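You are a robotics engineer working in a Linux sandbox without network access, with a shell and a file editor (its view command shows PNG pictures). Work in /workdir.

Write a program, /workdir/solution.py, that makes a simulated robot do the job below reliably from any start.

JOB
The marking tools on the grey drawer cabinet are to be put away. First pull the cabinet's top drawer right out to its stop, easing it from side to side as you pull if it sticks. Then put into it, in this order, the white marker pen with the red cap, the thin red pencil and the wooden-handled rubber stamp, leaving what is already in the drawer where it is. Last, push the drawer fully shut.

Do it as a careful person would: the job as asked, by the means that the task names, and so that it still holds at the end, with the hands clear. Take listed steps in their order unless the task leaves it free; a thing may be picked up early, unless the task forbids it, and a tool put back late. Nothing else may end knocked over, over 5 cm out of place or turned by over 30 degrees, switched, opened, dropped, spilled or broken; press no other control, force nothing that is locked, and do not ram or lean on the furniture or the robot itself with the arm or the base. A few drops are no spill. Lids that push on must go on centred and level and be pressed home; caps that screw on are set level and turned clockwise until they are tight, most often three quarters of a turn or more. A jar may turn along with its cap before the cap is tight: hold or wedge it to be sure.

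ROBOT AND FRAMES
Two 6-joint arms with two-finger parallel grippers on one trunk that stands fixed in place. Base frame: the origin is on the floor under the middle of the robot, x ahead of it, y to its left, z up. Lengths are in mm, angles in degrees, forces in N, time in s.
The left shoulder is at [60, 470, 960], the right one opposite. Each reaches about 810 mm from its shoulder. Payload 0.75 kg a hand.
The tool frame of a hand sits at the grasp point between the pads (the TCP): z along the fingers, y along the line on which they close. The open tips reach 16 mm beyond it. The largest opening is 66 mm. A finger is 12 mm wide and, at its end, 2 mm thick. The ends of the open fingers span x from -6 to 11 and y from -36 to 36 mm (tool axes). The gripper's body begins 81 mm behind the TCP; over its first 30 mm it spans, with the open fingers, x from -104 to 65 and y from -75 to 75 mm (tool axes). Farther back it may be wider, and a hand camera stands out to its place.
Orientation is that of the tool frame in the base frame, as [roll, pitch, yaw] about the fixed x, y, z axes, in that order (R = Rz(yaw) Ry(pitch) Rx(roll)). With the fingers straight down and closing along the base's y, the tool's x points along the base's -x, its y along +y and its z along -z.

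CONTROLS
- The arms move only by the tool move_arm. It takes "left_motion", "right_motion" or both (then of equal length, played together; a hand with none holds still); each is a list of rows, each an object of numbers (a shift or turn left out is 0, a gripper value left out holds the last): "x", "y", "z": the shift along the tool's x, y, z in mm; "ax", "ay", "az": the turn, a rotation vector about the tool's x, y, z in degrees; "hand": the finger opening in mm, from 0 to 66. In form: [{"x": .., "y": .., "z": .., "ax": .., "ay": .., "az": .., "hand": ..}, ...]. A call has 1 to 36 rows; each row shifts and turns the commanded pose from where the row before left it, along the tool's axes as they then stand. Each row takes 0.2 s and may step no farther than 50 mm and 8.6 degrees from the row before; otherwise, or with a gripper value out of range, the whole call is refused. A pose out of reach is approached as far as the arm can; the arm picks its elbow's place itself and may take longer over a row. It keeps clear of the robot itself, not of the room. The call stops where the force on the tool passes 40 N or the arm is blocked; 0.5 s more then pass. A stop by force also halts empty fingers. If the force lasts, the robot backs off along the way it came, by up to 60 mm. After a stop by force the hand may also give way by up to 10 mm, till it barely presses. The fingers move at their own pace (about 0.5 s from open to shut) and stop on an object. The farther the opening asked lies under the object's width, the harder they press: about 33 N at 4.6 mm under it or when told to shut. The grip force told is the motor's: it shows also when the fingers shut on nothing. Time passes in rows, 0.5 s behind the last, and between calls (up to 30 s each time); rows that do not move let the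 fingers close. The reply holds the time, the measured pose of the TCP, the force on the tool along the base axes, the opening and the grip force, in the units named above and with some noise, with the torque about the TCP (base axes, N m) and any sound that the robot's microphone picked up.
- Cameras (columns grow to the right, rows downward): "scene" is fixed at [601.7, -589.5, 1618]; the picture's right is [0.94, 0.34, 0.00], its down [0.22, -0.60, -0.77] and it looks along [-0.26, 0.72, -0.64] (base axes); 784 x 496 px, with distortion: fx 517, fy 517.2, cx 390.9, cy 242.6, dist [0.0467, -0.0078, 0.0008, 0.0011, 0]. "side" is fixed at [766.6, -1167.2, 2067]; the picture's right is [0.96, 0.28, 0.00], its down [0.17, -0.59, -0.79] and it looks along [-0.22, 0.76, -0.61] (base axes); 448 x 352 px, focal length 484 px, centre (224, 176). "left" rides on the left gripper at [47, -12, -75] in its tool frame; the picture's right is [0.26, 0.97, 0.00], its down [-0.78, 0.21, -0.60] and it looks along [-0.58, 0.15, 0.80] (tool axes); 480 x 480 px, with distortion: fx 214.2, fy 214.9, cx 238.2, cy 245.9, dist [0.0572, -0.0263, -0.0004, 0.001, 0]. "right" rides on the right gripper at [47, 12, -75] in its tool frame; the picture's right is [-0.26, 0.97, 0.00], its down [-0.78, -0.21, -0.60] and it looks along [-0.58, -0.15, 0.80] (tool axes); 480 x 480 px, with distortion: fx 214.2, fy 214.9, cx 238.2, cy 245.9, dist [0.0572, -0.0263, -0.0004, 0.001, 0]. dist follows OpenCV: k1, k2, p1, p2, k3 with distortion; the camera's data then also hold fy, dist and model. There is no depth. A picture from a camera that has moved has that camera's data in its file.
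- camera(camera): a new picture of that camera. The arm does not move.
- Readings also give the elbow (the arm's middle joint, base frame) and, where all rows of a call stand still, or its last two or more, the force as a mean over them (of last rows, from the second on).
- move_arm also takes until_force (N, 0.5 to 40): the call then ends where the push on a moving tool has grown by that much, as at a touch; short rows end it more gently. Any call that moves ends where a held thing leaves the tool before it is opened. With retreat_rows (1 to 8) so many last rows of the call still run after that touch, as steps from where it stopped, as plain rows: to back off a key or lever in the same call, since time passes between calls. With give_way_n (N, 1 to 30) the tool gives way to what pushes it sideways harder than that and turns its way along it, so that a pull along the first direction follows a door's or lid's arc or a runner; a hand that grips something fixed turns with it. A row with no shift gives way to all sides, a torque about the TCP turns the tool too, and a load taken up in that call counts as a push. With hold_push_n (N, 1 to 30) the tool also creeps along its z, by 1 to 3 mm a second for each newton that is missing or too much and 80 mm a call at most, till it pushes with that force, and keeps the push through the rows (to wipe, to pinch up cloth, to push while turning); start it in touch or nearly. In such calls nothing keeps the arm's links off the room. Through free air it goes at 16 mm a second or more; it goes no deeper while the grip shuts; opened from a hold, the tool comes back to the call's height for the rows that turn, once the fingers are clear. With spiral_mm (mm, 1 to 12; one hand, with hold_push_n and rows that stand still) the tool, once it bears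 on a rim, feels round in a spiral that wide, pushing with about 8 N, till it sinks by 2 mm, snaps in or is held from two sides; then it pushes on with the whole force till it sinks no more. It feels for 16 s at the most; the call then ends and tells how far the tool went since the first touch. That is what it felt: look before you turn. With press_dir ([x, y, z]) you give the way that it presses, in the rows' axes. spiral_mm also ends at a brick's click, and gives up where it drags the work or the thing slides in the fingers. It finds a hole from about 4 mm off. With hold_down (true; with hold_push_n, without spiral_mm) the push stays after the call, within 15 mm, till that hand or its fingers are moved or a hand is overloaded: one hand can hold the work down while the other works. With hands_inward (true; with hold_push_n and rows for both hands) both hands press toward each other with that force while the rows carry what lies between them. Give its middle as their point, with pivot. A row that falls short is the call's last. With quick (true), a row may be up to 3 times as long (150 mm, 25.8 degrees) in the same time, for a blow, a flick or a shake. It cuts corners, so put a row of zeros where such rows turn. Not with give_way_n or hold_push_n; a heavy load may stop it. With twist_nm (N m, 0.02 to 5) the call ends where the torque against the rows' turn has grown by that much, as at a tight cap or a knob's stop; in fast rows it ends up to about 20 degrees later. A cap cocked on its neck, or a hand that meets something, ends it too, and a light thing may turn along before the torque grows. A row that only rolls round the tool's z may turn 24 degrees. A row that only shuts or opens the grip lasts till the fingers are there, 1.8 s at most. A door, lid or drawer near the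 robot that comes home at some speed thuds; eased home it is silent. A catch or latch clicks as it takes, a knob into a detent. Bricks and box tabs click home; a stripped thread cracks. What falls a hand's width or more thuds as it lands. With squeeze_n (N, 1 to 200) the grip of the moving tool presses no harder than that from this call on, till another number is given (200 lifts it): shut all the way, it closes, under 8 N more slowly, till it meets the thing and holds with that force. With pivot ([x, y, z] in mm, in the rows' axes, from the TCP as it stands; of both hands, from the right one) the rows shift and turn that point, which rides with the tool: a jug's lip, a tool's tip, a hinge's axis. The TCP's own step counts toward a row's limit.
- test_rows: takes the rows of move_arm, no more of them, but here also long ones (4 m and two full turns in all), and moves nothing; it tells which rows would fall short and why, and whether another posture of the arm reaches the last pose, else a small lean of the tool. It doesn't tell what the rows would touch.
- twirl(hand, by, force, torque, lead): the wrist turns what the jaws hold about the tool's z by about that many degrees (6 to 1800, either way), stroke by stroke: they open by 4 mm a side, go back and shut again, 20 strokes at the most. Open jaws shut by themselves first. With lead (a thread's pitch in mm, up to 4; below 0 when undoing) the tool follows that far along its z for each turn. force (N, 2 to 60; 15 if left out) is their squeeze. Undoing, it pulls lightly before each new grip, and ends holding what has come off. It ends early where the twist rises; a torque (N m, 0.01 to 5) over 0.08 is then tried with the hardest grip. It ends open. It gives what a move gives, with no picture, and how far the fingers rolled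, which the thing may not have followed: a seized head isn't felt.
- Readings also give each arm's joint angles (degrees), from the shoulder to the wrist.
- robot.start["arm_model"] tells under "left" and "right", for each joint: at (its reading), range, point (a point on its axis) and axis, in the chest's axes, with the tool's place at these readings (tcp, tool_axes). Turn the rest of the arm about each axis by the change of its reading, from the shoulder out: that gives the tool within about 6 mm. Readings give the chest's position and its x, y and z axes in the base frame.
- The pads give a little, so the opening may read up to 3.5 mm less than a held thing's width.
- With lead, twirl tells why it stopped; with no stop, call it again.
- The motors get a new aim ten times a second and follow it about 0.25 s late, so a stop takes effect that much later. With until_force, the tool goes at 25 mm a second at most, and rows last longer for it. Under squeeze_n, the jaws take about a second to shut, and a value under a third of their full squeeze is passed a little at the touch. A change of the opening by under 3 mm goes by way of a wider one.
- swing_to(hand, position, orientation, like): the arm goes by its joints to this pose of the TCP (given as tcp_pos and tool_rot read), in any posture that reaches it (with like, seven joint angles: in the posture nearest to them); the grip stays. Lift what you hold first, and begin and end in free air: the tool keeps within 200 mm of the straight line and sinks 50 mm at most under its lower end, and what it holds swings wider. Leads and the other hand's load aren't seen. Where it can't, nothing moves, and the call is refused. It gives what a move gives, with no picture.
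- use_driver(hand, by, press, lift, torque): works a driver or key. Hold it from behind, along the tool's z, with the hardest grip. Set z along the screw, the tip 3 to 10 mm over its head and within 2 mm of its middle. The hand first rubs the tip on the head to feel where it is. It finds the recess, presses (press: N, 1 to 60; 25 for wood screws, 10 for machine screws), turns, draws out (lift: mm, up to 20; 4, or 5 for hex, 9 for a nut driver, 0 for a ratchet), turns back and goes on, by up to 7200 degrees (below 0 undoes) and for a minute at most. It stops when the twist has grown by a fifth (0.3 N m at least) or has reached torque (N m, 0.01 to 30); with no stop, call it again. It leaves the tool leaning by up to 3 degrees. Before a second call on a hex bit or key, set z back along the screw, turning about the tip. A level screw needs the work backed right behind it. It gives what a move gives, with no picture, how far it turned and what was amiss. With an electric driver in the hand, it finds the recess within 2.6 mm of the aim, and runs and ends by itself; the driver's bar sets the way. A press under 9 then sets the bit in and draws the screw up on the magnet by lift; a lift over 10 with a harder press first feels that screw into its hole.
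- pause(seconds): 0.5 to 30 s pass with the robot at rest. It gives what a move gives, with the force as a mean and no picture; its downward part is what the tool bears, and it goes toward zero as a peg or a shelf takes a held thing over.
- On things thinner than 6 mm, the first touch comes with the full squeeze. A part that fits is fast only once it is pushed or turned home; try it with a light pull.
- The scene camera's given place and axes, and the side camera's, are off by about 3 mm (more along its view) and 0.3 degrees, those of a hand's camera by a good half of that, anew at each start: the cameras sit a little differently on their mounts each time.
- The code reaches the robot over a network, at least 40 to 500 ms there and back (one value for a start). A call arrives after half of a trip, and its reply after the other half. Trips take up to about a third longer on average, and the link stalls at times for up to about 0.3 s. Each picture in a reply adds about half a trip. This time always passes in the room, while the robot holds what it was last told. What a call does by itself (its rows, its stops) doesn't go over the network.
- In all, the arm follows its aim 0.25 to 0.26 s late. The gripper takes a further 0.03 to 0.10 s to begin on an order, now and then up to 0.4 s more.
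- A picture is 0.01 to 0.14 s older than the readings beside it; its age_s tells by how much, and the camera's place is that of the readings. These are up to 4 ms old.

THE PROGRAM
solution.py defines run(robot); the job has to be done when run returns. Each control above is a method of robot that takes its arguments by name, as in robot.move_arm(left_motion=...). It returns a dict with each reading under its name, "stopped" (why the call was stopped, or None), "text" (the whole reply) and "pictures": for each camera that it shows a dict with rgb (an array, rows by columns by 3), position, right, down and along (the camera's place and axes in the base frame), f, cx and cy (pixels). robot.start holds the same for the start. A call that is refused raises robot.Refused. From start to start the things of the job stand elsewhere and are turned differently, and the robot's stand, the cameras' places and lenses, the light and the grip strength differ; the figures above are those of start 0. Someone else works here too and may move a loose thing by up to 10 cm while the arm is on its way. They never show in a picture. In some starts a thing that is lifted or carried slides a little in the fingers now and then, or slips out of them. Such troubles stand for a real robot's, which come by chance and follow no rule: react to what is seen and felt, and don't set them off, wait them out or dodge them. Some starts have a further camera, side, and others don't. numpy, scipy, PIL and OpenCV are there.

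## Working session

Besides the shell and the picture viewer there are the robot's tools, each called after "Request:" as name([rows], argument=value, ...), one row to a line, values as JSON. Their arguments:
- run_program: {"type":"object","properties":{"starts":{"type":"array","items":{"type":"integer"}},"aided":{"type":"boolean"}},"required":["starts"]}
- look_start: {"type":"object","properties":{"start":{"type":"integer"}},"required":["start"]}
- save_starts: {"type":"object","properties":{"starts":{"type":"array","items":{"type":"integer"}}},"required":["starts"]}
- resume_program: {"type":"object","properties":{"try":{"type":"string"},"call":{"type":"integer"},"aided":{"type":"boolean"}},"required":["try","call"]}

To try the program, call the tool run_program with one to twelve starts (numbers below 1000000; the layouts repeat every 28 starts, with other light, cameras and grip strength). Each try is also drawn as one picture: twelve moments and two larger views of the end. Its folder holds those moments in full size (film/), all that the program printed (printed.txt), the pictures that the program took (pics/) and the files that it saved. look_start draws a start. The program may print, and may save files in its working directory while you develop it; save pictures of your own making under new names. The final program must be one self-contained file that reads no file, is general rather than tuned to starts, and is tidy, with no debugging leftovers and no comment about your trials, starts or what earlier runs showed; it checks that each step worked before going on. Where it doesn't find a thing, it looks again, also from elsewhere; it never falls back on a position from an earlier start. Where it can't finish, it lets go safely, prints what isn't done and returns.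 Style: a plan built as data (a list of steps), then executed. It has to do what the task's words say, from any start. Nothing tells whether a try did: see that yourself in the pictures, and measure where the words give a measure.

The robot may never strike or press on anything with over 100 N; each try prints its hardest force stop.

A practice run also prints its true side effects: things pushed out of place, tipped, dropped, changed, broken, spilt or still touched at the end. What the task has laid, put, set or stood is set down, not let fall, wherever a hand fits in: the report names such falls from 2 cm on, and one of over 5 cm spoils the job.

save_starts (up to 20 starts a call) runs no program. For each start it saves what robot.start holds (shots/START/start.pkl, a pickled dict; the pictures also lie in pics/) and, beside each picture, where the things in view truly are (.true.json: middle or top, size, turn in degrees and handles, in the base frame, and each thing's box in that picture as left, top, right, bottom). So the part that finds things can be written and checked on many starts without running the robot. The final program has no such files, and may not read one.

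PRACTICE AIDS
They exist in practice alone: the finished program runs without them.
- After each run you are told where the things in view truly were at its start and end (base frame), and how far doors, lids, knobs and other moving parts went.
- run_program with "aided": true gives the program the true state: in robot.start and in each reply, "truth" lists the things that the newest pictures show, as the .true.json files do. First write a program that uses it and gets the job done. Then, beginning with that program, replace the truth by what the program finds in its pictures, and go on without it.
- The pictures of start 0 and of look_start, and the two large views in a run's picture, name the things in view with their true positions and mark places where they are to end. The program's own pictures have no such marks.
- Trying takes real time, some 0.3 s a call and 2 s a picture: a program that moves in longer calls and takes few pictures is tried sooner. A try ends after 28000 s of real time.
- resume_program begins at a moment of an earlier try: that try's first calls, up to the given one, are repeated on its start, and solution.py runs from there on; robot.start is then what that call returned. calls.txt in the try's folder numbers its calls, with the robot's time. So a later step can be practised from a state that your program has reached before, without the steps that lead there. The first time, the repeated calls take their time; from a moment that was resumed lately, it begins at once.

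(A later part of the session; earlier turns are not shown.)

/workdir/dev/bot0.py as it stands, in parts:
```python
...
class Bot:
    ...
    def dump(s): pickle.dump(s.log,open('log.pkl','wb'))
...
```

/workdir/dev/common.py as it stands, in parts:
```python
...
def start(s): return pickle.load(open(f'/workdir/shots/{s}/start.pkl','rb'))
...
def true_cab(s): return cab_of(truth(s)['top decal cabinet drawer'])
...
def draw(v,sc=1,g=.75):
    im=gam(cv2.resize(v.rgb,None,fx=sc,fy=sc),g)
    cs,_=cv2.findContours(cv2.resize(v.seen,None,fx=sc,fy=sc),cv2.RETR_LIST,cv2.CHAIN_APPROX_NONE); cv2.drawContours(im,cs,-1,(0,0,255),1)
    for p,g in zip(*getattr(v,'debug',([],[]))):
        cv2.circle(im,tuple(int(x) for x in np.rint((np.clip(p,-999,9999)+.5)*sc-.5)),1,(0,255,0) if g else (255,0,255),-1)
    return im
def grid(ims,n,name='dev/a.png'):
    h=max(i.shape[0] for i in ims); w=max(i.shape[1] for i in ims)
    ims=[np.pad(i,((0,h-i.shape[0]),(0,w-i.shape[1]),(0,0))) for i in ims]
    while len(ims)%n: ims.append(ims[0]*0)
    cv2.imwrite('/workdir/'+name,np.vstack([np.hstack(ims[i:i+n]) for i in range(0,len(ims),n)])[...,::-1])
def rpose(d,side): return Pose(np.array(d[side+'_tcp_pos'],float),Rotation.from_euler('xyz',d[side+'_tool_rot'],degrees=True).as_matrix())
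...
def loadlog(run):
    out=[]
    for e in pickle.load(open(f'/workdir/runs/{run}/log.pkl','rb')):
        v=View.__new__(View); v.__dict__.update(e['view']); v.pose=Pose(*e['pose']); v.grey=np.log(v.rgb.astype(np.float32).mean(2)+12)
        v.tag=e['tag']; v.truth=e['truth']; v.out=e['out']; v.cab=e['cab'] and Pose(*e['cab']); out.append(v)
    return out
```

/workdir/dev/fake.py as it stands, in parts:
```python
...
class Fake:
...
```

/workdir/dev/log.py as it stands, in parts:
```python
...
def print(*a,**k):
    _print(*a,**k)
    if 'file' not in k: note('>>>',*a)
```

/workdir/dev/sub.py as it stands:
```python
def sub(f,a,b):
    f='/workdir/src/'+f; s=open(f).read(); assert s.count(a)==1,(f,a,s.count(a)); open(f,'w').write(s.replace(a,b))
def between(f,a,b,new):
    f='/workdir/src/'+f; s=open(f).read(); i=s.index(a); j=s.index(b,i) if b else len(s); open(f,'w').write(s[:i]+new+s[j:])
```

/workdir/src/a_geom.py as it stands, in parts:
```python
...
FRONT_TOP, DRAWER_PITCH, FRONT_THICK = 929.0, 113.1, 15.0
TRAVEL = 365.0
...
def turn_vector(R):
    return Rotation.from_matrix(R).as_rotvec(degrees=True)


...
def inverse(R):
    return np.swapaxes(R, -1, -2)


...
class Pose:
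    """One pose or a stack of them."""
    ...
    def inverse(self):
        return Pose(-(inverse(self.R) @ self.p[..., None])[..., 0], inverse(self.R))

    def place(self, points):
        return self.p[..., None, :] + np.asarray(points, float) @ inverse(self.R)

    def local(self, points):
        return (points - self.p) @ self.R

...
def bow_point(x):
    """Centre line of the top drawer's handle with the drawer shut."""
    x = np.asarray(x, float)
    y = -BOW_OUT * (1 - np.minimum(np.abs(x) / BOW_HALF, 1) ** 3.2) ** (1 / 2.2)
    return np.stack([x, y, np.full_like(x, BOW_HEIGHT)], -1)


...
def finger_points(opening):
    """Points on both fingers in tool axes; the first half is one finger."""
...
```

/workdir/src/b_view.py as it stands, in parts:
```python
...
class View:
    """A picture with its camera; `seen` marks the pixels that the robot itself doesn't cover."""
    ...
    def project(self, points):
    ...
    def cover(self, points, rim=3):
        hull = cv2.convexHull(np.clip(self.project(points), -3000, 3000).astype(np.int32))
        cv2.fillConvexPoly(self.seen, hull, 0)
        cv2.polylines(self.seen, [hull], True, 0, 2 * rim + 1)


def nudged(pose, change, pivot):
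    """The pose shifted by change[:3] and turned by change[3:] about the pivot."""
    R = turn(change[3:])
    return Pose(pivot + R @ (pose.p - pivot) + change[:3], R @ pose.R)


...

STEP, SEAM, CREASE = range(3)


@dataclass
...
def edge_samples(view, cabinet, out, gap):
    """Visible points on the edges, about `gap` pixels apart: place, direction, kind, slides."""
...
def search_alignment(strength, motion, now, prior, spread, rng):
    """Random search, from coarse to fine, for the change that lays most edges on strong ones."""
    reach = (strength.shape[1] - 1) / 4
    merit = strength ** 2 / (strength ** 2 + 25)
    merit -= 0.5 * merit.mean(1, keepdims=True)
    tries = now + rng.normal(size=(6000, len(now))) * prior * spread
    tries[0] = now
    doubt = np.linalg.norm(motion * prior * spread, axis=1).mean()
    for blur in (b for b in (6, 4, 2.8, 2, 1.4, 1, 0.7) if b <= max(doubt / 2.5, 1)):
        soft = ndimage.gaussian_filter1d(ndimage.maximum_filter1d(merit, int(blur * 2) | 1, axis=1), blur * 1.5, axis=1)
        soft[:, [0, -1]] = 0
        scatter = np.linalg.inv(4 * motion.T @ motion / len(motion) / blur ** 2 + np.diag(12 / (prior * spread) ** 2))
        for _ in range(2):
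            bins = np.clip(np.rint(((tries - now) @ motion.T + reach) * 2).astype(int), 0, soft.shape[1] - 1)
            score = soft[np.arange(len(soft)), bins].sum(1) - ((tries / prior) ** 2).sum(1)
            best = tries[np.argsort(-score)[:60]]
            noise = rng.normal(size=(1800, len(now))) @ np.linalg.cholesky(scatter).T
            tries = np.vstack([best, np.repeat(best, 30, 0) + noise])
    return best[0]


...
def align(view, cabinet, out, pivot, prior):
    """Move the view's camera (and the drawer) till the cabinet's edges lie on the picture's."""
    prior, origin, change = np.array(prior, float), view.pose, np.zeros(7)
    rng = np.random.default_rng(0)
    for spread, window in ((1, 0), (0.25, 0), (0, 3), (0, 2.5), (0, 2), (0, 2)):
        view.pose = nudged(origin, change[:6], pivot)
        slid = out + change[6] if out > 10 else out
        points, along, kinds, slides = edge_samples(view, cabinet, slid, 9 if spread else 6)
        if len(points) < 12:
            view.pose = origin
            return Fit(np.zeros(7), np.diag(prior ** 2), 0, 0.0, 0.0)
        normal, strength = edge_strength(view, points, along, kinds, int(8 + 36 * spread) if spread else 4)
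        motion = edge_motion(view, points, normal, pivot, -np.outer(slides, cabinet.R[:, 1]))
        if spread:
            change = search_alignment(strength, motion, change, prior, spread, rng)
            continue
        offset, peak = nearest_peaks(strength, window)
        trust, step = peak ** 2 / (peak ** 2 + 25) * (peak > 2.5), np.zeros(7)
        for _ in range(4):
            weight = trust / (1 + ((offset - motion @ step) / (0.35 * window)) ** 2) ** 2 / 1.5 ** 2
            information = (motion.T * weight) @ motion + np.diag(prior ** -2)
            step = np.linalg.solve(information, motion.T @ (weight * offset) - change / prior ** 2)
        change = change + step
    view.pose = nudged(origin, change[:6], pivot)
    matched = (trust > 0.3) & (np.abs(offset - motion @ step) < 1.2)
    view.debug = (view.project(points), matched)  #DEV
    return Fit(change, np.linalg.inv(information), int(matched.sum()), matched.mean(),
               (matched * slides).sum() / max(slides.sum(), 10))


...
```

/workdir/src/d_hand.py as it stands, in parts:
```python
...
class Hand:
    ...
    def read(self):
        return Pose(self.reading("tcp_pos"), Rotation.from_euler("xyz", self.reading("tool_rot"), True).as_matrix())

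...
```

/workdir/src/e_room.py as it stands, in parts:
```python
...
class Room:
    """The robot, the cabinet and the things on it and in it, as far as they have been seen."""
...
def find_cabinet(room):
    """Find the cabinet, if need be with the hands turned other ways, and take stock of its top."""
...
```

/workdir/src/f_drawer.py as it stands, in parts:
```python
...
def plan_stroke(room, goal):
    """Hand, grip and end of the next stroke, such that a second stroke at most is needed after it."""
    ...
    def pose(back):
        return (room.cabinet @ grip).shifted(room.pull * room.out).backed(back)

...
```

```bash
cd /workdir && cat runs/024_start39/pics/020_right.json | head -c 900; echo; cat > dev/t26.py <<'E'
exec(open('/workdir/dev/fake.py').read())
def pic(f):
    j=json.load(open(f[:-3]+'json')); j['rgb']=cv2.imread(f)[...,::-1].copy(); j.setdefault('f',j.get('fx')); return j
d=start(0); lens=rpose(d,'right').inverse()@View(d['pictures']['right']).pose
for n,fs in ((11,['runs/023_start39/pics/007_right.png','runs/023_start39/pics/013_right.png','runs/024_start39/pics/020_right.png']),(2,['runs/023_start30/pics/007_right.png','runs/023_start30/pics/014_right.png','runs/025_start30/pics/022_right.png','runs/023_start30/pics/032_right.png','runs/023_start30/pics/038_right.png'])):
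    C=true_cab(n); print('cab',C.p,C.R[:,0]*100)
    for f in fs:
        v=View(pic(f)); T=v.pose@lens.inverse(); v.pivot=T.p
        w=0 if '02_' in f or f[-13:-10] in('020','022') else 36
        for g in np.split(T.place(finger_points(w)),2): v.cover(g,5)
        v.seen[-20:]=0
        fit=align(v,C,0,T.p,(8,8,6,2.8,2.8,2.8,1)); T2=C.inverse()@v.pose@lens.inverse()
        print(f[5:],'read',C.local(T.p),'true',T2.p,'z',T2.R[:,2]*100,'chg',fit.change,'sd',np.sqrt(np.diag(fit.doubt)),fit.matched,round(fit.share,2))
E
python dev/t26.py
```

```text
{"position": [503.1, 46.8, 884.0], "right": [-0.2803, 0.0077, -0.9599], "down": [-0.9534, -0.1187, 0.2774], "along": [-0.1118, 0.9929, 0.0406], "f": 214.2, "cx": 238.2, "cy": 245.9, "fy": 214.9, "dist": [0.0572, -0.0263, -0.0004, 0.001, 0], "model": "radial", "age_s": 0.027}
cab [550.  187.5   0. ] [100.   0.  -0.]
023_start39/pics/007_right.png read [ -89.1 -143.8  870.2] true [-106.  -135.7  860.1] z [ 38.9  89.  -23.8] chg [-17.    8.  -10.2  -2.2  -0.1   3.1   0. ] sd [1.4 0.8 0.5 0.2 0.1 0.3 1. ] 172 0.78
023_start39/pics/013_right.png read [-70.9 -91.7 892. ] true [-87.5 -82.9 881.9] z [ 43.9  88.3 -16.8] chg [-16.6   8.8 -10.1  -2.2  -0.3   2.6   0. ] sd [1.3 0.6 0.5 0.2 0.1 0.3 1. ] 140 0.77
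024_start39/pics/020_right.png read [-51.  -51.3 886.2] true [-58.2 -41.2 881.5] z [ 45.1  86.2 -23.1] chg [-7.2 10.1 -4.6 -6.7 -0.5  2.1  0. ] sd [2.3 0.5 0.9 0.7 0.2 0.4 1. ] 103 0.75
cab [500.  187.5   0. ] [100.   0.  -0.]
023_start30/pics/007_right.png read [ -83.4 -126.4  870.3] true [-100.7 -120.3  857.7] z [ 35.   90.3 -24.9] chg [-17.2   6.  -12.7  -3.6  -2.2   2.2   0. ] sd [1.4 0.7 0.4 0.2 0.1 0.3 1. ] 170 0.76
023_start30/pics/014_right.png read [-63.5 -80.6 893.1] true [-81.4 -73.3 880.9] z [ 38.6  90.6 -17.5] chg [-17.9   7.4 -12.3  -3.7  -2.2   1.5   0. ] sd [1.3 0.5 0.4 0.2 0.1 0.3 1. ] 139 0.74
025_start30/pics/022_right.png read [-51.4 -37.4 889. ] true [-53.5 -50.2 883.5] z [ 38.5  91.3 -13.7] chg [ -2.1 -12.7  -5.5  -2.1  -2.5   0.9   0. ] sd [4.3 0.5 2.1 1.7 0.2 0.4 1. ] 79 0.63
023_start30/pics/032_right.png read [ -67.7 -138.6  897.4] true [ -83.5 -132.6  884.6] z [ 28.1  94.1 -19.1] chg [-15.9   6.  -12.9  -3.5  -2.3   1.5   0. ] sd [1.9 0.9 0.8 0.3 0.2 0.4 1. ] 133 0.77
023_start30/pics/038_right.png read [-48.9 -87.4 893.6] true [-63.1 -79.4 887. ] z [ 27.9  93.1 -23.6] chg [-14.3   8.   -6.6  -7.3  -2.8   1.6   0. ] sd [2.8 0.6 0.6 0.3 0.2 0.6 1. ] 139 0.74
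```

Request:
save_starts(starts=[39,30])

```text
shots/39: start.pkl, pics/000_scene.true.json, pics/000_right.true.json, pics/000_left.true.json, pics/000_side.true.json
shots/30: start.pkl, pics/000_scene.true.json, pics/000_right.true.json, pics/000_left.true.json, pics/000_side.true.json
```

```bash
cd /workdir && grep -n "#DEV" src/*.py | cut -c1-220
```

```text
src/b_view.py:241:    view.debug = (view.project(points), matched)  #DEV
src/d_hand.py:69:            note_move(self, len(rows), options)  #DEV
src/d_hand.py:91:                note_move(self, 0, {})  #DEV
src/d_hand.py:125:        note("   miss", target.p - self.pose.p, "sag", self.sag)  #DEV
src/d_hand.py:153:                note("   touch", self.pose.p - target.p)  #DEV
src/d_hand.py:185:        note_look(self, view, fit, prior)  #DEV
src/e_room.py:104:        note_scan(self, view)  #DEV
src/e_room.py:119:        note_found(self, name, found + again, known)  #DEV
src/e_room.py:206:    note_cabinet(room, merit)  #DEV
src/f_drawer.py:43:    note("stroke", room.hands[h].side, grips[grip].p, grips[grip].R[:, 2], outs[k], score[h, grip, k])  #DEV
src/f_drawer.py:93:    note("out", room.out, (hand.aim.p - hand.at_ease.p) @ along)  #DEV
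src/g_tools.py:105:    note("grasp", name, tool.pose.local(poses[k].p), poses[k].R[:, 2], "gap", gap[k], "slack", slack[k], "awk", awkward[k], total)  #DEV
src/g_tools.py:126:    note("   aim", shift, yaw)  #DEV
src/g_tools.py:178:    note("place", room.cabinet.local((place @ tool.pose).p), place.R[:, 2], turn_vector((room.cabinet.inverse() @ place @ tool.pose).R), "slack", hand.arm.slack(place))  #DEV
```

```bash
cd /workdir && cat > dev/t27.py <<'E'
exec(open('/workdir/dev/fake.py').read())
def pic(f):
    j=json.load(open(f[:-3]+'json')); j['rgb']=cv2.imread(f)[...,::-1].copy(); return j
ims=[]
for n,fs in ((39,['runs/023_start39/pics/007_right.png','runs/023_start39/pics/013_right.png']),(30,['runs/023_start30/pics/007_right.png','runs/023_start30/pics/014_right.png'])):
    room=Room(Fake(n)); T=true_cab(n)
    room.survey=lambda *a,**k:None
    find_cabinet(room); C=room.cabinet; print('cab',C.p-T.p,turn_vector(C.R@T.R.T))
    h,g,e=plan_stroke(room,TRAVEL); lens=h.lens.pose; err=np.zeros(6); 
    for f,fresh in zip(fs,(1,.15)):
        v=View(pic(f)); P=v.pose@lens.inverse(); v.pivot=P.p
        for q in np.split(P.place(finger_points(36)),2): v.cover(q,5)
        v.seen[-20:]=0
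        v.pose=nudged(v.pose,err,v.pivot)
        fit=align(v,C,0,P.p+err[:3],(*((0.3+0.7*fresh)*np.array([8,8,6,2.8,2.8,2.8])),4)); T2=C.inverse()@v.pose@lens.inverse()
        err=err+fit.change[:6]
        print(f[5:],'read',C.local(P.p),'true',T2.p,'chg',fit.change,'sd',np.sqrt(np.diag(fit.doubt)),fit.matched,round(fit.share,2))
        im=draw(v,2,.9)
        for k in range(2):
            for p in v.project(C.place(bow_point(np.linspace(-56,56,41))-[0,0,k*DRAWER_PITCH])): cv2.circle(im,tuple(int(x) for x in np.rint(p*2+.5)),2,(255,0,0),-1)
        ims.append(im)
grid(ims,2)
E
python dev/t27.py
```

```text
cab [-10.9  -8.1   0. ] [0.  0.  0.2]
stroke right [-32.2 -43.2 874.9] [ 0.4  0.9 -0.2] 365.0 12.65
023_start39/pics/007_right.png read [ -79.4 -135.1  870.2] true [ -72.  -133.5  860.4] chg [ 7.4  1.6 -9.9 -2.5 -0.3  2.7  0. ] sd [2.  0.8 0.5 0.2 0.1 0.3 4. ] 175 0.76
023_start39/pics/013_right.png read [-61.  -83.1 892. ] true [-53.1 -82.5 881.9] chg [ 0.5 -1.  -0.3  0.3 -0.   0.1  0. ] sd [2.7 0.6 0.5 0.2 0.1 0.3 4. ] 104 0.53
cab [-4.   1.1  0. ] [0. 0. 0.]
stroke right [-39.2 -32.5 873.7] [ 0.4  0.9 -0.2] 365.0 15.77
023_start30/pics/007_right.png read [ -79.5 -127.6  870. ] true [ -76.3 -120.2  857.4] chg [  3.2   7.4 -12.5  -3.7  -2.3   2.1   0. ] sd [2.8 0.8 0.4 0.2 0.1 0.3 4. ] 143 0.62
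023_start30/pics/014_right.png read [-59.5 -81.8 892.7] true [-55.2 -73.4 880.4] chg [ 1.1  1.   0.2 -0.   0.  -0.5  0. ] sd [1.5 0.5 0.4 0.2 0.1 0.3 4. ] 116 0.59
```

View /workdir/dev/a.png

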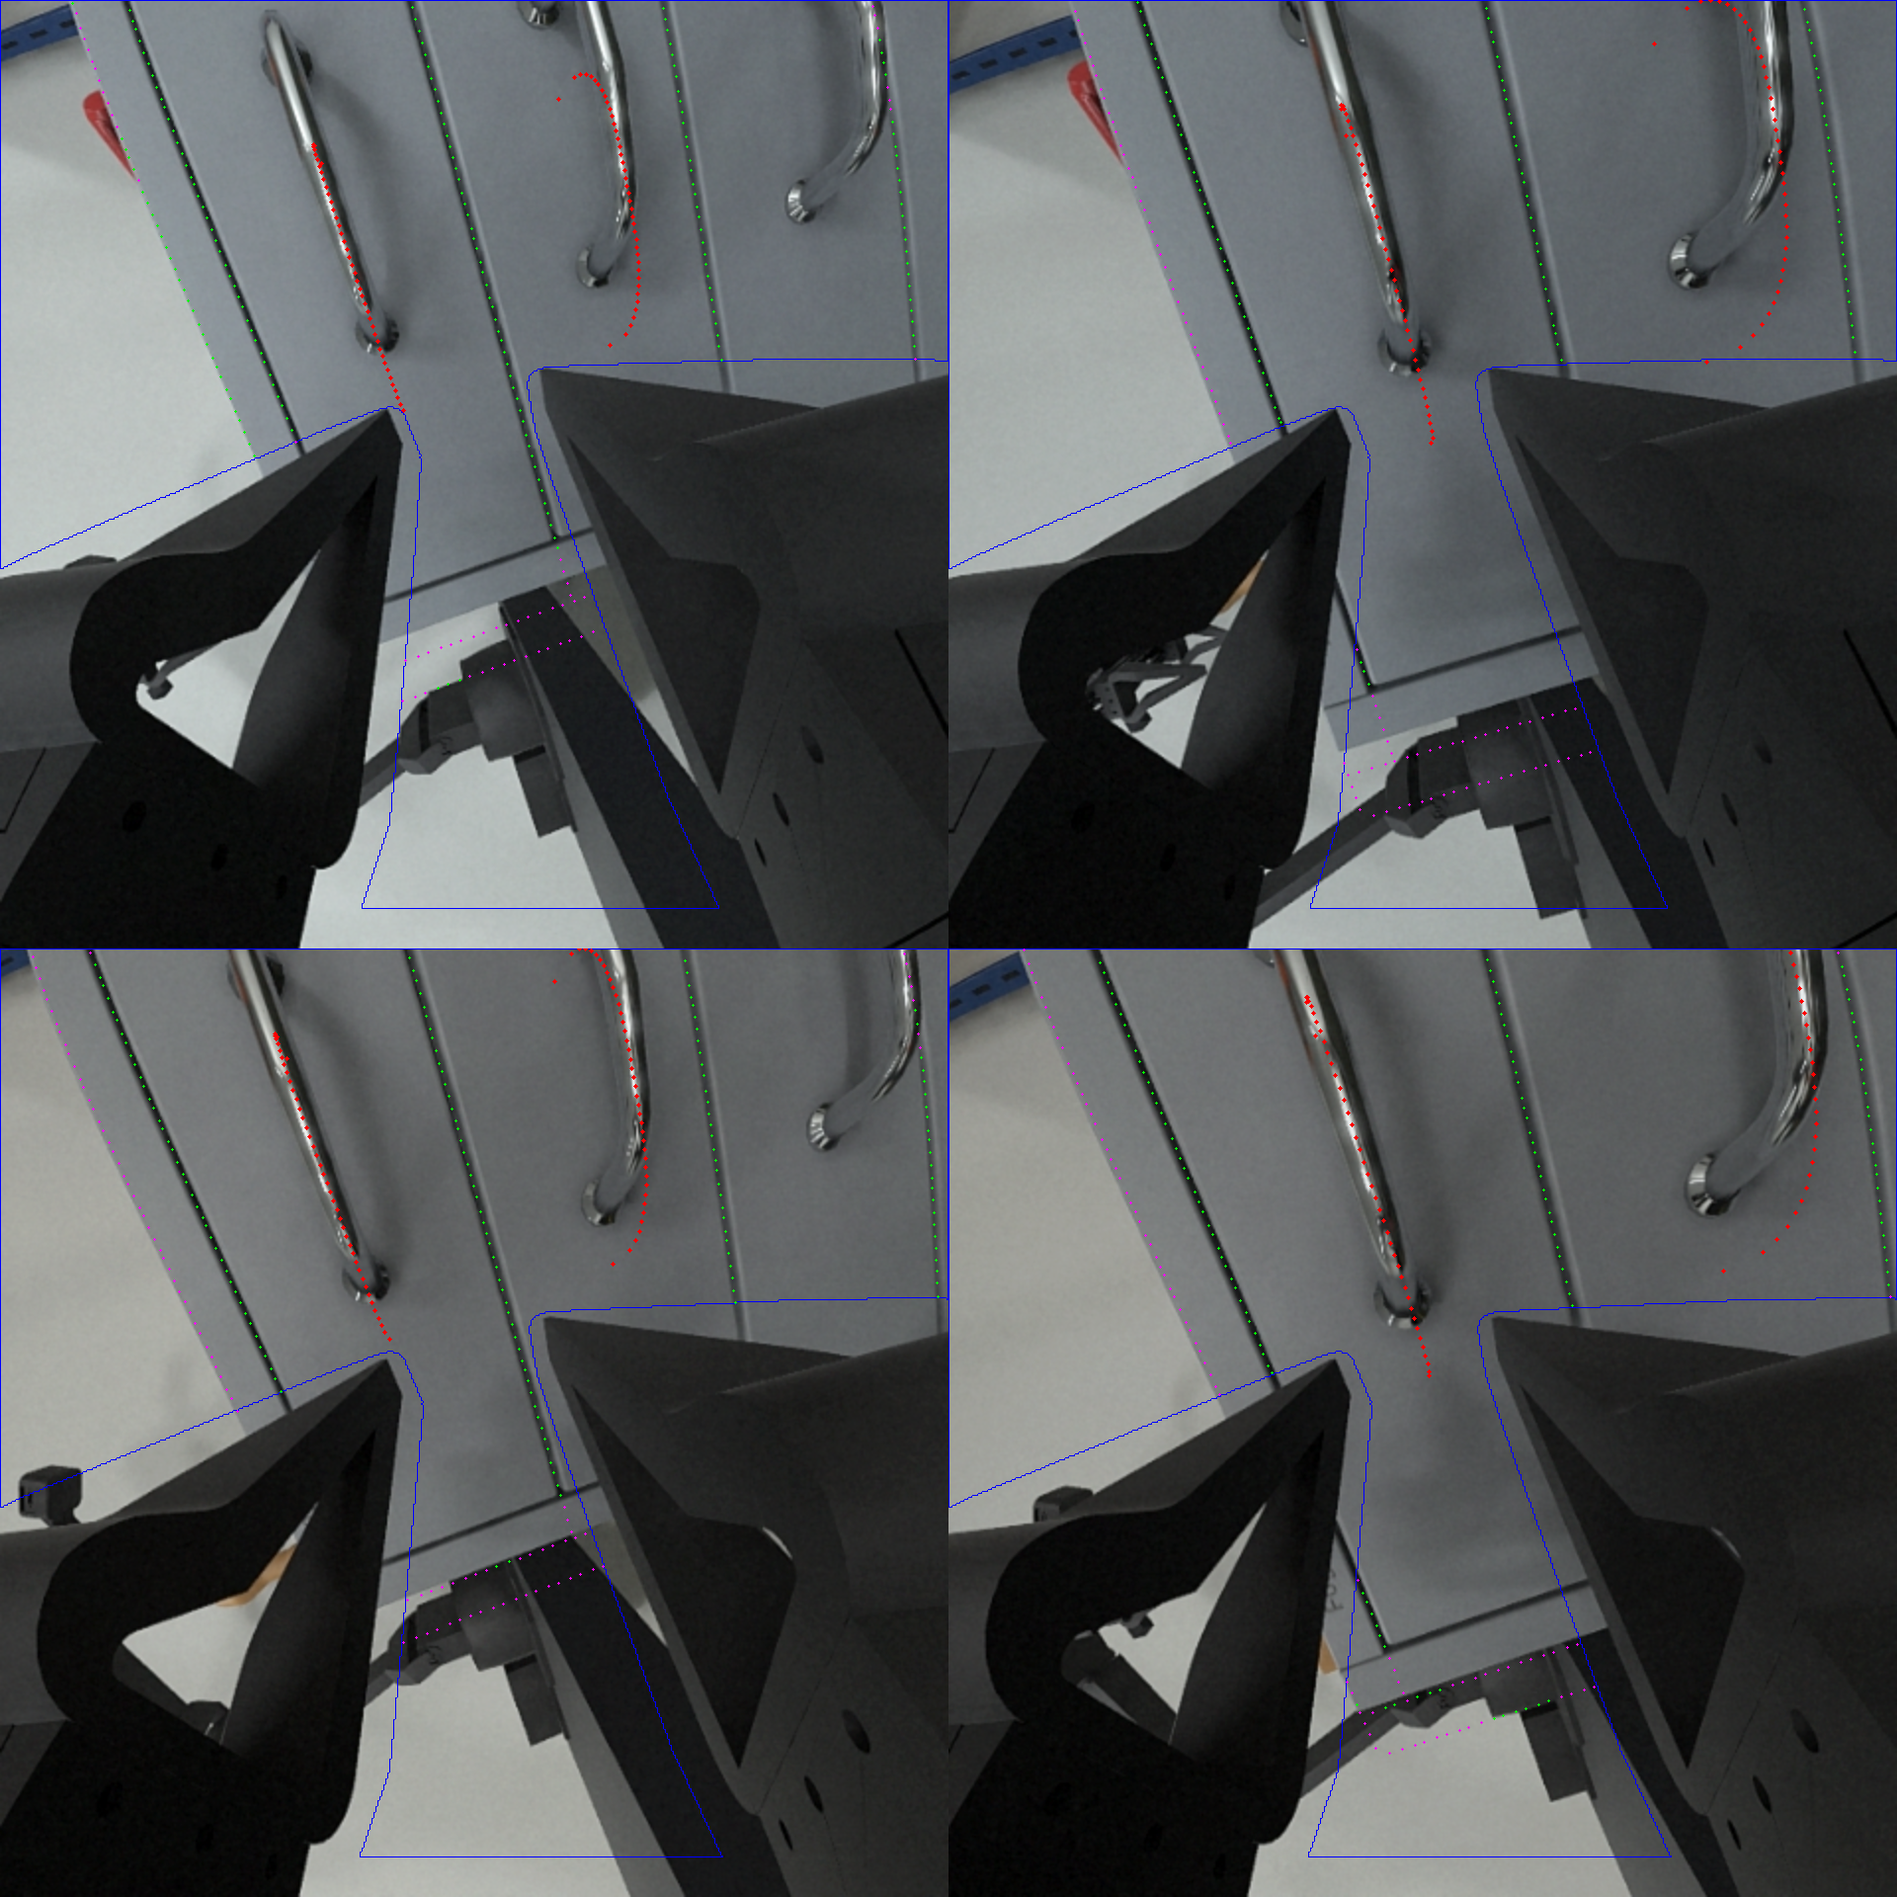

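```bash
cd /workdir && cat > dev/t28.py <<'E'
import re,glob,numpy as np
np.set_printoptions(precision=1,suppress=True,linewidth=200)
E=[];Cg=[]
for f in sorted(glob.glob('runs/0*/log.txt')):
    if int(f[5:8])<14: continue
    for l in open(f):
        m=re.match(r' look\d+ ([lr]) err \[(.*?)\] chg \[(.*?)\] sd \[(.*?)\] (\d+) (\S+)',l)
        if m:
            e,c,s=[np.array(m[i].split(),float) for i in (2,3,4)]
            E.append(np.r_[e,c[:6],s[:3],int(m[5]),float(m[6]),m[1]=='r'])
E=np.array(E); print(len(E))
for side in (0,1):
    A=E[E[:,-1]==side]; print('side',side,len(A)); 
    for p in (1,10,50,90,99): print(p,np.percentile(A[:,:-2],p,axis=0),np.percentile(A[:,-2],p))
E
python dev/t28.py; ls runs/*/log.pkl | wc -l; du -sh runs; sed -n 100,245p src/b_view.py | grep -n "def "
```

```text
1001
side 0 753
1 [-10.9  -9.6 -11.9  -3.9  -3.6  -3.7  -7.   -5.9  -7.9  -2.8  -2.8  -2.5   0.2   0.3   0.3   0. ] 0.0
10 [-5.  -3.5 -3.7 -2.5 -2.2 -2.3 -2.4 -1.9 -2.1 -1.  -1.1 -1.   0.7  0.6  0.5 17. ] 0.41200000000000003
50 [-0.3  1.6 -0.1  0.2 -0.1 -0.3  0.   0.   0.   0.   0.   0.   1.9  2.   1.3 94. ] 0.72
90 [  3.8   7.5   3.3   2.6   2.    3.4   2.1   3.3   2.5   1.1   0.9   0.9   3.8   3.8   2.5 208.2] 0.87
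99 [  7.4  13.3   8.    5.2   3.3   5.7   4.7   7.5   6.5   3.3   2.7   3.2   6.2   6.2   4.2 262.4] 0.95
side 1 248
1 [-15.8 -25.3 -11.5  -3.5  -4.1  -9.8 -14.  -14.   -7.9  -2.1  -3.9  -5.3   1.2   0.4   0.2 107.3] 0.48
10 [-10.8 -10.6  -7.2  -2.   -2.8  -4.4  -5.7  -5.5  -3.1  -0.9  -1.7  -1.7   1.3   0.5   0.3 135.7] 0.59
50 [  0.    0.    0.1   0.    0.    0.3  -0.1   0.    0.2   0.   -0.    0.1   1.8   1.1   0.4 169. ] 0.805
90 [ 11.6   5.    7.3   2.7   1.7   2.8   5.2   2.1   4.5   1.5   1.2   1.3   3.9   2.5   0.7 201.3] 0.9
99 [ 18.4  12.4  16.    5.    4.2   5.9  16.9   9.3  12.3   4.2   3.9   3.2   5.1   3.5   0.9 245.1] 0.94
64
2.3G	runs
4:def cabinet_solids(cabinet, out):
19:def edge_samples(view, cabinet, out, gap):
43:def edge_strength(view, points, along, kinds, reach):
64:def edge_motion(view, points, normal, pivot, slide):
73:def search_alignment(strength, motion, now, prior, spread, rng):
94:def nearest_peaks(strength, window):
113:    def is_good(self):
117:def align(view, cabinet, out, pivot, prior):
```

```bash
cd /workdir && cp -r src dev/src_bak4 && cat > dev/t29.py <<'E'
# build the set of hand views with their poses
exec(open('/workdir/dev/fake.py').read())
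import re,os
S=[]
for f in sorted(glob.glob('runs/0*/log.pkl')):
    run=f.split('/')[1]
    if int(run[:3])<14: continue
    info={}
    for l in open(f'runs/{run}/log.txt'):
        m=re.match(r' (look\d+) ([lr]) err \[(.*?)\] chg \[(.*?)\] sd \[(.*?)\] (\d+) (\S+)',l)
        if m: info[m[1]]=(m[2],np.array(m[3].split(),float),np.array(m[4].split(),float),np.array(m[5].split(),float),int(m[6]),float(m[7]))
    for v in loadlog(run):
        if v.pivot is None or v.tag not in info or v.cab is None: continue
        side,err,chg,sd,n,sh=info[v.tag]
        if n<25 or sh<.3: continue
        tcp=v.pivot+err[:3]
        c=v.cab.local(tcp)
        S.append(dict(run=run,tag=v.tag,rgb=v.rgb,seen=v.seen,lens=v.lens,dist=v.dist,pose=(v.pose.p,v.pose.R),tcp=tcp,cab=(v.cab.p,v.cab.R),out=v.out+(chg[6] if v.out>10 else 0),side=side,handle=bool(c[1]<-v.out-20 and c[2]<990),sd=sd,n=n))
rng=np.random.default_rng(0)
H=[s for s in S if s['handle']]; O=[s for s in S if not s['handle']]
print(len(H),len(O),sum(s['out']<10 for s in H))
O=[O[i] for i in rng.permutation(len(O))[:140]]
pickle.dump(H+O,open('dev/views.pkl','wb'))
E
python dev/t29.py
cat > dev/t30.py <<'E'
# usage: t30.py "variant code" : perturb and re-align
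import os; os.environ['OMP_NUM_THREADS']=os.environ['OPENBLAS_NUM_THREADS']='1'
exec(open('/workdir/dev/fake.py').read())
cv2.setNumThreads(1)
PRIOR=np.array([8,8,6,2.8,2.8,2.8]); SIG=np.array([12,12,7,2.8,2.8,2.8]); SIGO=np.array([6,6,5,2.5,2.5,2.5])
exec(sys.argv[1] if len(sys.argv)>1 else '')
S=pickle.load(open('dev/views.pkl','rb'))
def mk(s):
    v=View.__new__(View); v.rgb,v.seen,v.lens,v.dist=s['rgb'],s['seen'],s['lens'],s['dist']; v.grey=np.log(v.rgb.astype(np.float32).mean(2)+12); v.pose=Pose(*s['pose']); v.pivot=s['tcp']; return v
def one(i):
    s=S[i]; v=mk(s); C=Pose(*s['cab']); true=v.pose; rel=true.local(s['tcp'])
    e=np.random.default_rng(i).normal(size=6)*(SIG if s['handle'] else SIGO)
    v.pose=nudged(true,e,s['tcp']); t=time.process_time()
    fit=align(v,C,s['out'],s['tcp']+e[:3],(*PRIOR,4 if s['handle'] else 1))
    d=(v.pose.place([rel])[0]-s['tcp'])@C.R
    return np.r_[d,e[:3]@C.R,fit.is_good,time.process_time()-t,np.sqrt(np.diag(fit.doubt))[:3]]
from multiprocessing import Pool
with Pool(2) as p: Rr=np.array(p.map(one,range(len(S)),4))
pickle.dump(Rr,open('dev/res.pkl','wb'))
h=np.array([s['handle'] for s in S]); shut=np.array([s['out']<10 for s in S]); d=np.linalg.norm(Rr[:,:3],axis=1)
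for name,m in (('handle shut',h&shut),('handle open',h&~shut),('other',~h)):
    print(name,m.sum(),'med',np.median(d[m]).round(1),'>5:',(d[m]>5).sum(),'>10:',(d[m]>10).sum(),'>15:',(d[m]>15).sum(),'notgood',(Rr[m,6]==0).sum(),'t',Rr[m,7].mean().round(2))
E
time python dev/t30.py
```

```text
280 624 126
handle shut 126 med 1.8 >5: 42 >10: 30 >15: 22 notgood 1 t 0.33
handle open 154 med 4.1 >5: 69 >10: 40 >15: 23 notgood 4 t 0.41
other 140 med 3.0 >5: 55 >10: 21 >15: 5 notgood 2 t 0.29
real	1m16.835s
user	2m27.269s
sys	0m2.227s
```

```bash
cd /workdir && python - <<'E'
exec(open('dev/sub.py').read())
f='src/b_view.py'
sub(f,'''def search_alignment(strength, motion, now, prior, spread, rng):
    """Random search, from coarse to fine, for the change that lays most edges on strong ones."""
''','''def search_alignment(strength, motion, now, prior, spread, sweeps, rng):
    """Random search, from coarse to fine, for the change that lays most edges on strong ones.
    The sweeps are changes that leave most edges in place; they are tried on the best of each round."""
''')
sub(f,'''            score = soft[np.arange(len(soft)), bins].sum(1) - ((tries / prior) ** 2).sum(1)
''','''            score = soft[np.arange(len(soft)), bins].sum(1) - NU * np.log1p((tries / prior) ** 2 / NU).sum(1) * KP
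''')
sub(f,'''            tries = np.vstack([best, np.repeat(best, 30, 0) + noise])
''','''            tries = np.vstack([best, np.repeat(best, 30, 0) + noise, *(best[:NB, None] + sweeps * spread)])
''')
sub(f,'''    rng = np.random.default_rng(0)
    for spread, window in''','''    rng = np.random.default_rng(0)
    ways = np.zeros((5, 7))
    ways[:4, :3], ways[3:, 6] = cabinet.R.T[[0, 1, 2, 1]], (-1, 1)
    sweeps = np.vstack([np.outer(np.linspace(-3.5, 3.5, 57), way / np.linalg.norm(way / prior)) for way in ways])
    for spread, window in''')
sub(f,'search_alignment(strength, motion, change, prior, spread, rng)','search_alignment(strength, motion, change, prior, spread, sweeps, rng)')
sub(f,'STEP, SEAM, CREASE = range(3)\n','STEP, SEAM, CREASE = range(3)\nNU, KP, NB = 1e6, 1, 3\n')
E
for v in "NB=0;PRIOR[:3]=13,13,9" "NB=3;PRIOR[:3]=13,13,9" "NB=3;NU=3;PRIOR[:3]=13,13,9" "NB=3;NU=3;KP=.5;PRIOR[:3]=13,13,9" "NB=3;NU=3"; do echo "$v"; python dev/t30.py "$v"; done
```

```text
NB=0;PRIOR[:3]=13,13,9
handle shut 126 med 1.0 >5: 32 >10: 20 >15: 16 notgood 0 t 0.27
handle open 154 med 2.3 >5: 47 >10: 31 >15: 13 notgood 6 t 0.35
other 140 med 2.7 >5: 56 >10: 28 >15: 5 notgood 2 t 0.43
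NB=3;PRIOR[:3]=13,13,9
handle shut 126 med 1.0 >5: 32 >10: 20 >15: 16 notgood 0 t 0.41
handle open 154 med 2.3 >5: 47 >10: 31 >15: 13 notgood 6 t 0.49
other 140 med 2.7 >5: 56 >10: 28 >15: 5 notgood 2 t 0.39
NB=3;NU=3;PRIOR[:3]=13,13,9
handle shut 126 med 1.0 >5: 32 >10: 20 >15: 16 notgood 0 t 0.4
handle open 154 med 2.3 >5: 47 >10: 31 >15: 13 notgood 6 t 0.48
other 140 med 2.7 >5: 56 >10: 28 >15: 5 notgood 2 t 0.4
NB=3;NU=3;KP=.5;PRIOR[:3]=13,13,9
handle shut 126 med 1.0 >5: 32 >10: 20 >15: 16 notgood 0 t 0.38
handle open 154 med 2.3 >5: 47 >10: 31 >15: 13 notgood 6 t 0.46
other 140 med 2.7 >5: 56 >10: 28 >15: 5 notgood 2 t 0.35
NB=3;NU=3
handle shut 126 med 1.8 >5: 42 >10: 30 >15: 22 notgood 1 t 0.43
handle open 154 med 4.1 >5: 69 >10: 40 >15: 23 notgood 4 t 0.52
other 140 med 3.0 >5: 55 >10: 21 >15: 5 notgood 2 t 0.39Traceback (most recent call last):
  File "<stdin>", line 3, in <module>
  File "<string>", line 2, in sub
FileNotFoundError: [Errno 2] No such file or directory: '/workdir/src/src/b_view.py'
```

```bash
cd /workdir && cat dev/sub.py && python - <<'E' || exit 1
exec(open('dev/sub.py').read())
f='b_view.py'
sub(f,'''def search_alignment(strength, motion, now, prior, spread, rng):
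    """Random search, from coarse to fine, for the change that lays most edges on strong ones."""
''','''def search_alignment(strength, motion, now, prior, spread, sweeps, rng):
    """Random search, from coarse to fine, for the change that lays most edges on strong ones.
    The sweeps are changes that leave most edges in place; they are tried on the best of each round."""
''')
sub(f,'''            score = soft[np.arange(len(soft)), bins].sum(1) - ((tries / prior) ** 2).sum(1)
''','''            score = soft[np.arange(len(soft)), bins].sum(1) - NU * np.log1p((tries / prior) ** 2 / NU).sum(1) * KP
''')
sub(f,'''            tries = np.vstack([best, np.repeat(best, 30, 0) + noise])
''','''            tries = np.vstack([best, np.repeat(best, 30, 0) + noise, *(best[:NB, None] + sweeps * spread)])
''')
sub(f,'''    rng = np.random.default_rng(0)
    for spread, window in''','''    rng = np.random.default_rng(0)
    ways = np.zeros((5, 7))
    ways[:4, :3], ways[3:, 6] = cabinet.R.T[[0, 1, 2, 1]], (1, 1)
    ways[3, :3] *= -1
    ways[4, :3] = 0
    sweeps = np.vstack([np.outer(np.linspace(-3.5, 3.5, 57), way / np.linalg.norm(way / prior)) for way in ways])
    for spread, window in''')
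sub(f,'search_alignment(strength, motion, change, prior, spread, rng)','search_alignment(strength, motion, change, prior, spread, sweeps, rng)')
sub(f,'STEP, SEAM, CREASE = range(3)\n','STEP, SEAM, CREASE = range(3)\nNU, KP, NB = 1e6, 1, 3\n')
E
for v in "NB=3;PRIOR[:3]=13,13,9" "NB=3;NU=3;PRIOR[:3]=13,13,9" "NB=3;NU=3;KP=.5;PRIOR[:3]=13,13,9" "NB=3;NU=3"; do echo "$v"; python dev/t30.py "$v"; done
```

```text
def sub(f,a,b):
    f='/workdir/src/'+f; s=open(f).read(); assert s.count(a)==1,(f,a,s.count(a)); open(f,'w').write(s.replace(a,b))
def between(f,a,b,new):
    f='/workdir/src/'+f; s=open(f).read(); i=s.index(a); j=s.index(b,i) if b else len(s); open(f,'w').write(s[:i]+new+s[j:])
NB=3;PRIOR[:3]=13,13,9
handle shut 126 med 1.2 >5: 35 >10: 23 >15: 17 notgood 0 t 0.38
handle open 154 med 2.4 >5: 50 >10: 30 >15: 13 notgood 5 t 0.46
other 140 med 2.8 >5: 58 >10: 27 >15: 6 notgood 1 t 0.41
NB=3;NU=3;PRIOR[:3]=13,13,9
handle shut 126 med 1.1 >5: 32 >10: 24 >15: 16 notgood 0 t 0.47
handle open 154 med 2.3 >5: 47 >10: 29 >15: 14 notgood 5 t 0.57
other 140 med 3.0 >5: 57 >10: 27 >15: 7 notgood 2 t 0.45
NB=3;NU=3;KP=.5;PRIOR[:3]=13,13,9
handle shut 126 med 1.1 >5: 34 >10: 23 >15: 16 notgood 2 t 0.46
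handle open 154 med 2.3 >5: 51 >10: 29 >15: 14 notgood 7 t 0.54
other 140 med 3.2 >5: 58 >10: 28 >15: 8 notgood 1 t 0.46
NB=3;NU=3
handle shut 126 med 1.6 >5: 41 >10: 30 >15: 20 notgood 1 t 0.4
handle open 154 med 4.0 >5: 63 >10: 37 >15: 21 notgood 4 t 0.48
other 140 med 3.5 >5: 61 >10: 22 >15: 3 notgood 2 t 0.39
```

```bash
cd /workdir && python dev/t30.py "NB=3;NU=3;PRIOR[:3]=13,13,9" >/dev/null; cat > dev/t31.py <<'E'
exec(open('/workdir/dev/t30.py').read().split('def one')[0].replace("exec(sys.argv[1] if len(sys.argv)>1 else '')",""))
R=pickle.load(open('dev/res.pkl','rb')); shut=sys.argv[1]=='shut'
ims=[]
for i,(s,r) in enumerate(zip(S,R)):
    if s['handle'] and (s['out']<10)==shut and np.linalg.norm(r[:3])>10:
        print(i,s['run'],s['tag'],s['side'],round(s['out']),'d',r[:3],'e',r[3:6],'sd',r[8:],'sd0',s['sd'][:3],s['n'])
        v=mk(s); C=Pose(*s['cab']); im=gam(v.rgb,.8)
        for p in v.project(edge_samples(v,C,s['out'],8)[0]): cv2.circle(im,tuple(int(x) for x in np.rint(p)),1,(0,255,0),-1)
        for p in v.project(C.place(bow_point(np.linspace(-56,56,21))-[0,s['out'],0])): cv2.circle(im,tuple(int(x) for x in np.rint(np.clip(p,-999,999))),2,(255,0,0),-1)
        im=cv2.resize(im,(320,320),interpolation=cv2.INTER_AREA); cv2.putText(im,str(i),(5,310),0,.7,(255,255,0),2); ims.append(im)
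grid(ims[:24],6)
E
python dev/t31.py shut
```

```text
6 014_start37 look5 l 0 d [ 12.5  14.6 -12.9] e [ 12.6  21.3 -17.9] sd [11.2  0.4  0.5] sd0 [5.4 0.5 0.5] 97
16 014_start37 look35 l 0 d [-9.8  3.8 -2.3] e [-7.1  7.6  7.3] sd [8.6 1.4 0.8] sd0 [3.3 1.5 0.6] 116
22 014_start4 look27 r 4 d [-11.1  -1.8   0.1] e [-16.8 -14.5  -9.1] sd [6.  1.  0.3] sd0 [3.3 0.8 0.2] 175
28 014_start5 look26 r 3 d [-12.5   2.   -2.9] e [-14.5   1.5  -1.6] sd [7.5 1.8 0.9] sd0 [4.4 0.9 0.4] 134
37 014_start9 look3 l 0 d [ -4.9 -20.2  -7.7] e [10.8 -5.4 -9.2] sd [6.3 1.4 0.8] sd0 [5.6 2.  1. ] 106
38 014_start9 look4 l 0 d [22.1 -3.7 -2.8] e [17.3  1.7  1.9] sd [8.7 1.2 1. ] sd0 [2.5 1.  0.8] 90
57 015_start13 look3 r 0 d [-25.1  -0.3  -0.1] e [ 4.   5.5 10.9] sd [1.8 0.6 0.5] sd0 [2.6 0.7 0.5] 139
58 015_start13 look4 r 0 d [-26.2   0.1   0.1] e [ -6.9   1.1 -14.8] sd [1.5 0.4 0.4] sd0 [2.7 0.5 0.4] 102
64 015_start14 look4 r 0 d [-13.1   5.2  -0.7] e [ -6.3  -2.2 -10.1] sd [6.7 0.9 0.7] sd0 [2.9 0.3 0.3] 134
69 015_start15 look3 r 0 d [20.2  1.   1.7] e [ 8.6  4.  18.6] sd [1.4 0.7 0.7] sd0 [1.4 0.8 0.8] 165
70 015_start15 look4 r 0 d [19.3  0.3  0.2] e [ -1.  -12.1   6.3] sd [2.2 0.6 0.5] sd0 [1.9 0.5 0.4] 120
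82 015_start8 look4 r 0 d [25. -0. -0.] e [20.9 12.1  7.8] sd [2.  0.6 0.4] sd0 [1.4 0.5 0.4] 149
98 015_start9 look33 l 0 d [-12.9  -2.1   1.2] e [-13.  -15.    3.9] sd [12.8  1.7  0.8] sd0 [4.1 1.4 0.8] 69
129 016_start50 look3 r 0 d [20.1  0.2  0.2] e [  0.4 -20.6  -2.3] sd [1.8 0.8 1. ] sd0 [1.6 0.7 0.8] 148
130 016_start50 look4 r 0 d [19.9  0.2  0.1] e [ 2.8 11.3 -5.2] sd [1.7 0.5 0.4] sd0 [1.6 0.5 0.4] 124
135 017_start100003 look3 r 0 d [19.8  0.8  0.9] e [ 4.   4.4 -1.2] sd [1.5 0.8 0.6] sd0 [1.5 0.8 0.7] 160
136 017_start100003 look4 r 0 d [22.9  0.3  0.1] e [  0.5 -19.    9.8] sd [2.2 0.6 0.5] sd0 [2.  0.5 0.4] 117
140 017_start100003 look27 r 0 d [24.5 -0.  -0.1] e [-14.1  21.6  -8.3] sd [1.6 0.9 0.5] sd0 [1.5 0.8 0.5] 157
158 017_start512345 look27 r 0 d [25.8  0.1  0.1] e [ 26.9   4.5 -10.1] sd [2.3 0.7 0.6] sd0 [1.6 0.7 0.6] 173
217 020_start9 look7 l 0 d [-12.4  -5.3  -1.2] e [-13.1  -7.8  -9.4] sd [9.6 3.  1. ] sd0 [7.  2.5 0.7] 77
235 021_start25 look3 r 0 d [25.   0.2  0.2] e [33.5 13.4 11.6] sd [1.6 0.8 0.8] sd0 [1.6 0.8 0.9] 155
236 021_start25 look4 r 0 d [22.6  0.5  0.1] e [ 7.7 19.2  2.1] sd [2.1 0.6 0.4] sd0 [2.  0.5 0.4] 111
247 021_start9 look3 l 0 d [-4.5 -9.9 -3.8] e [ -0.9 -10.8  13.1] sd [10.   1.1  0.6] sd0 [7.5 2.  0.9] 110
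260 022_start18 look4 r 0 d [-8.3 -7.4 -7.2] e [-7.9  4.2  3.9] sd [5.5 0.6 0.4] sd0 [2.6 0.4 0.2] 115
```

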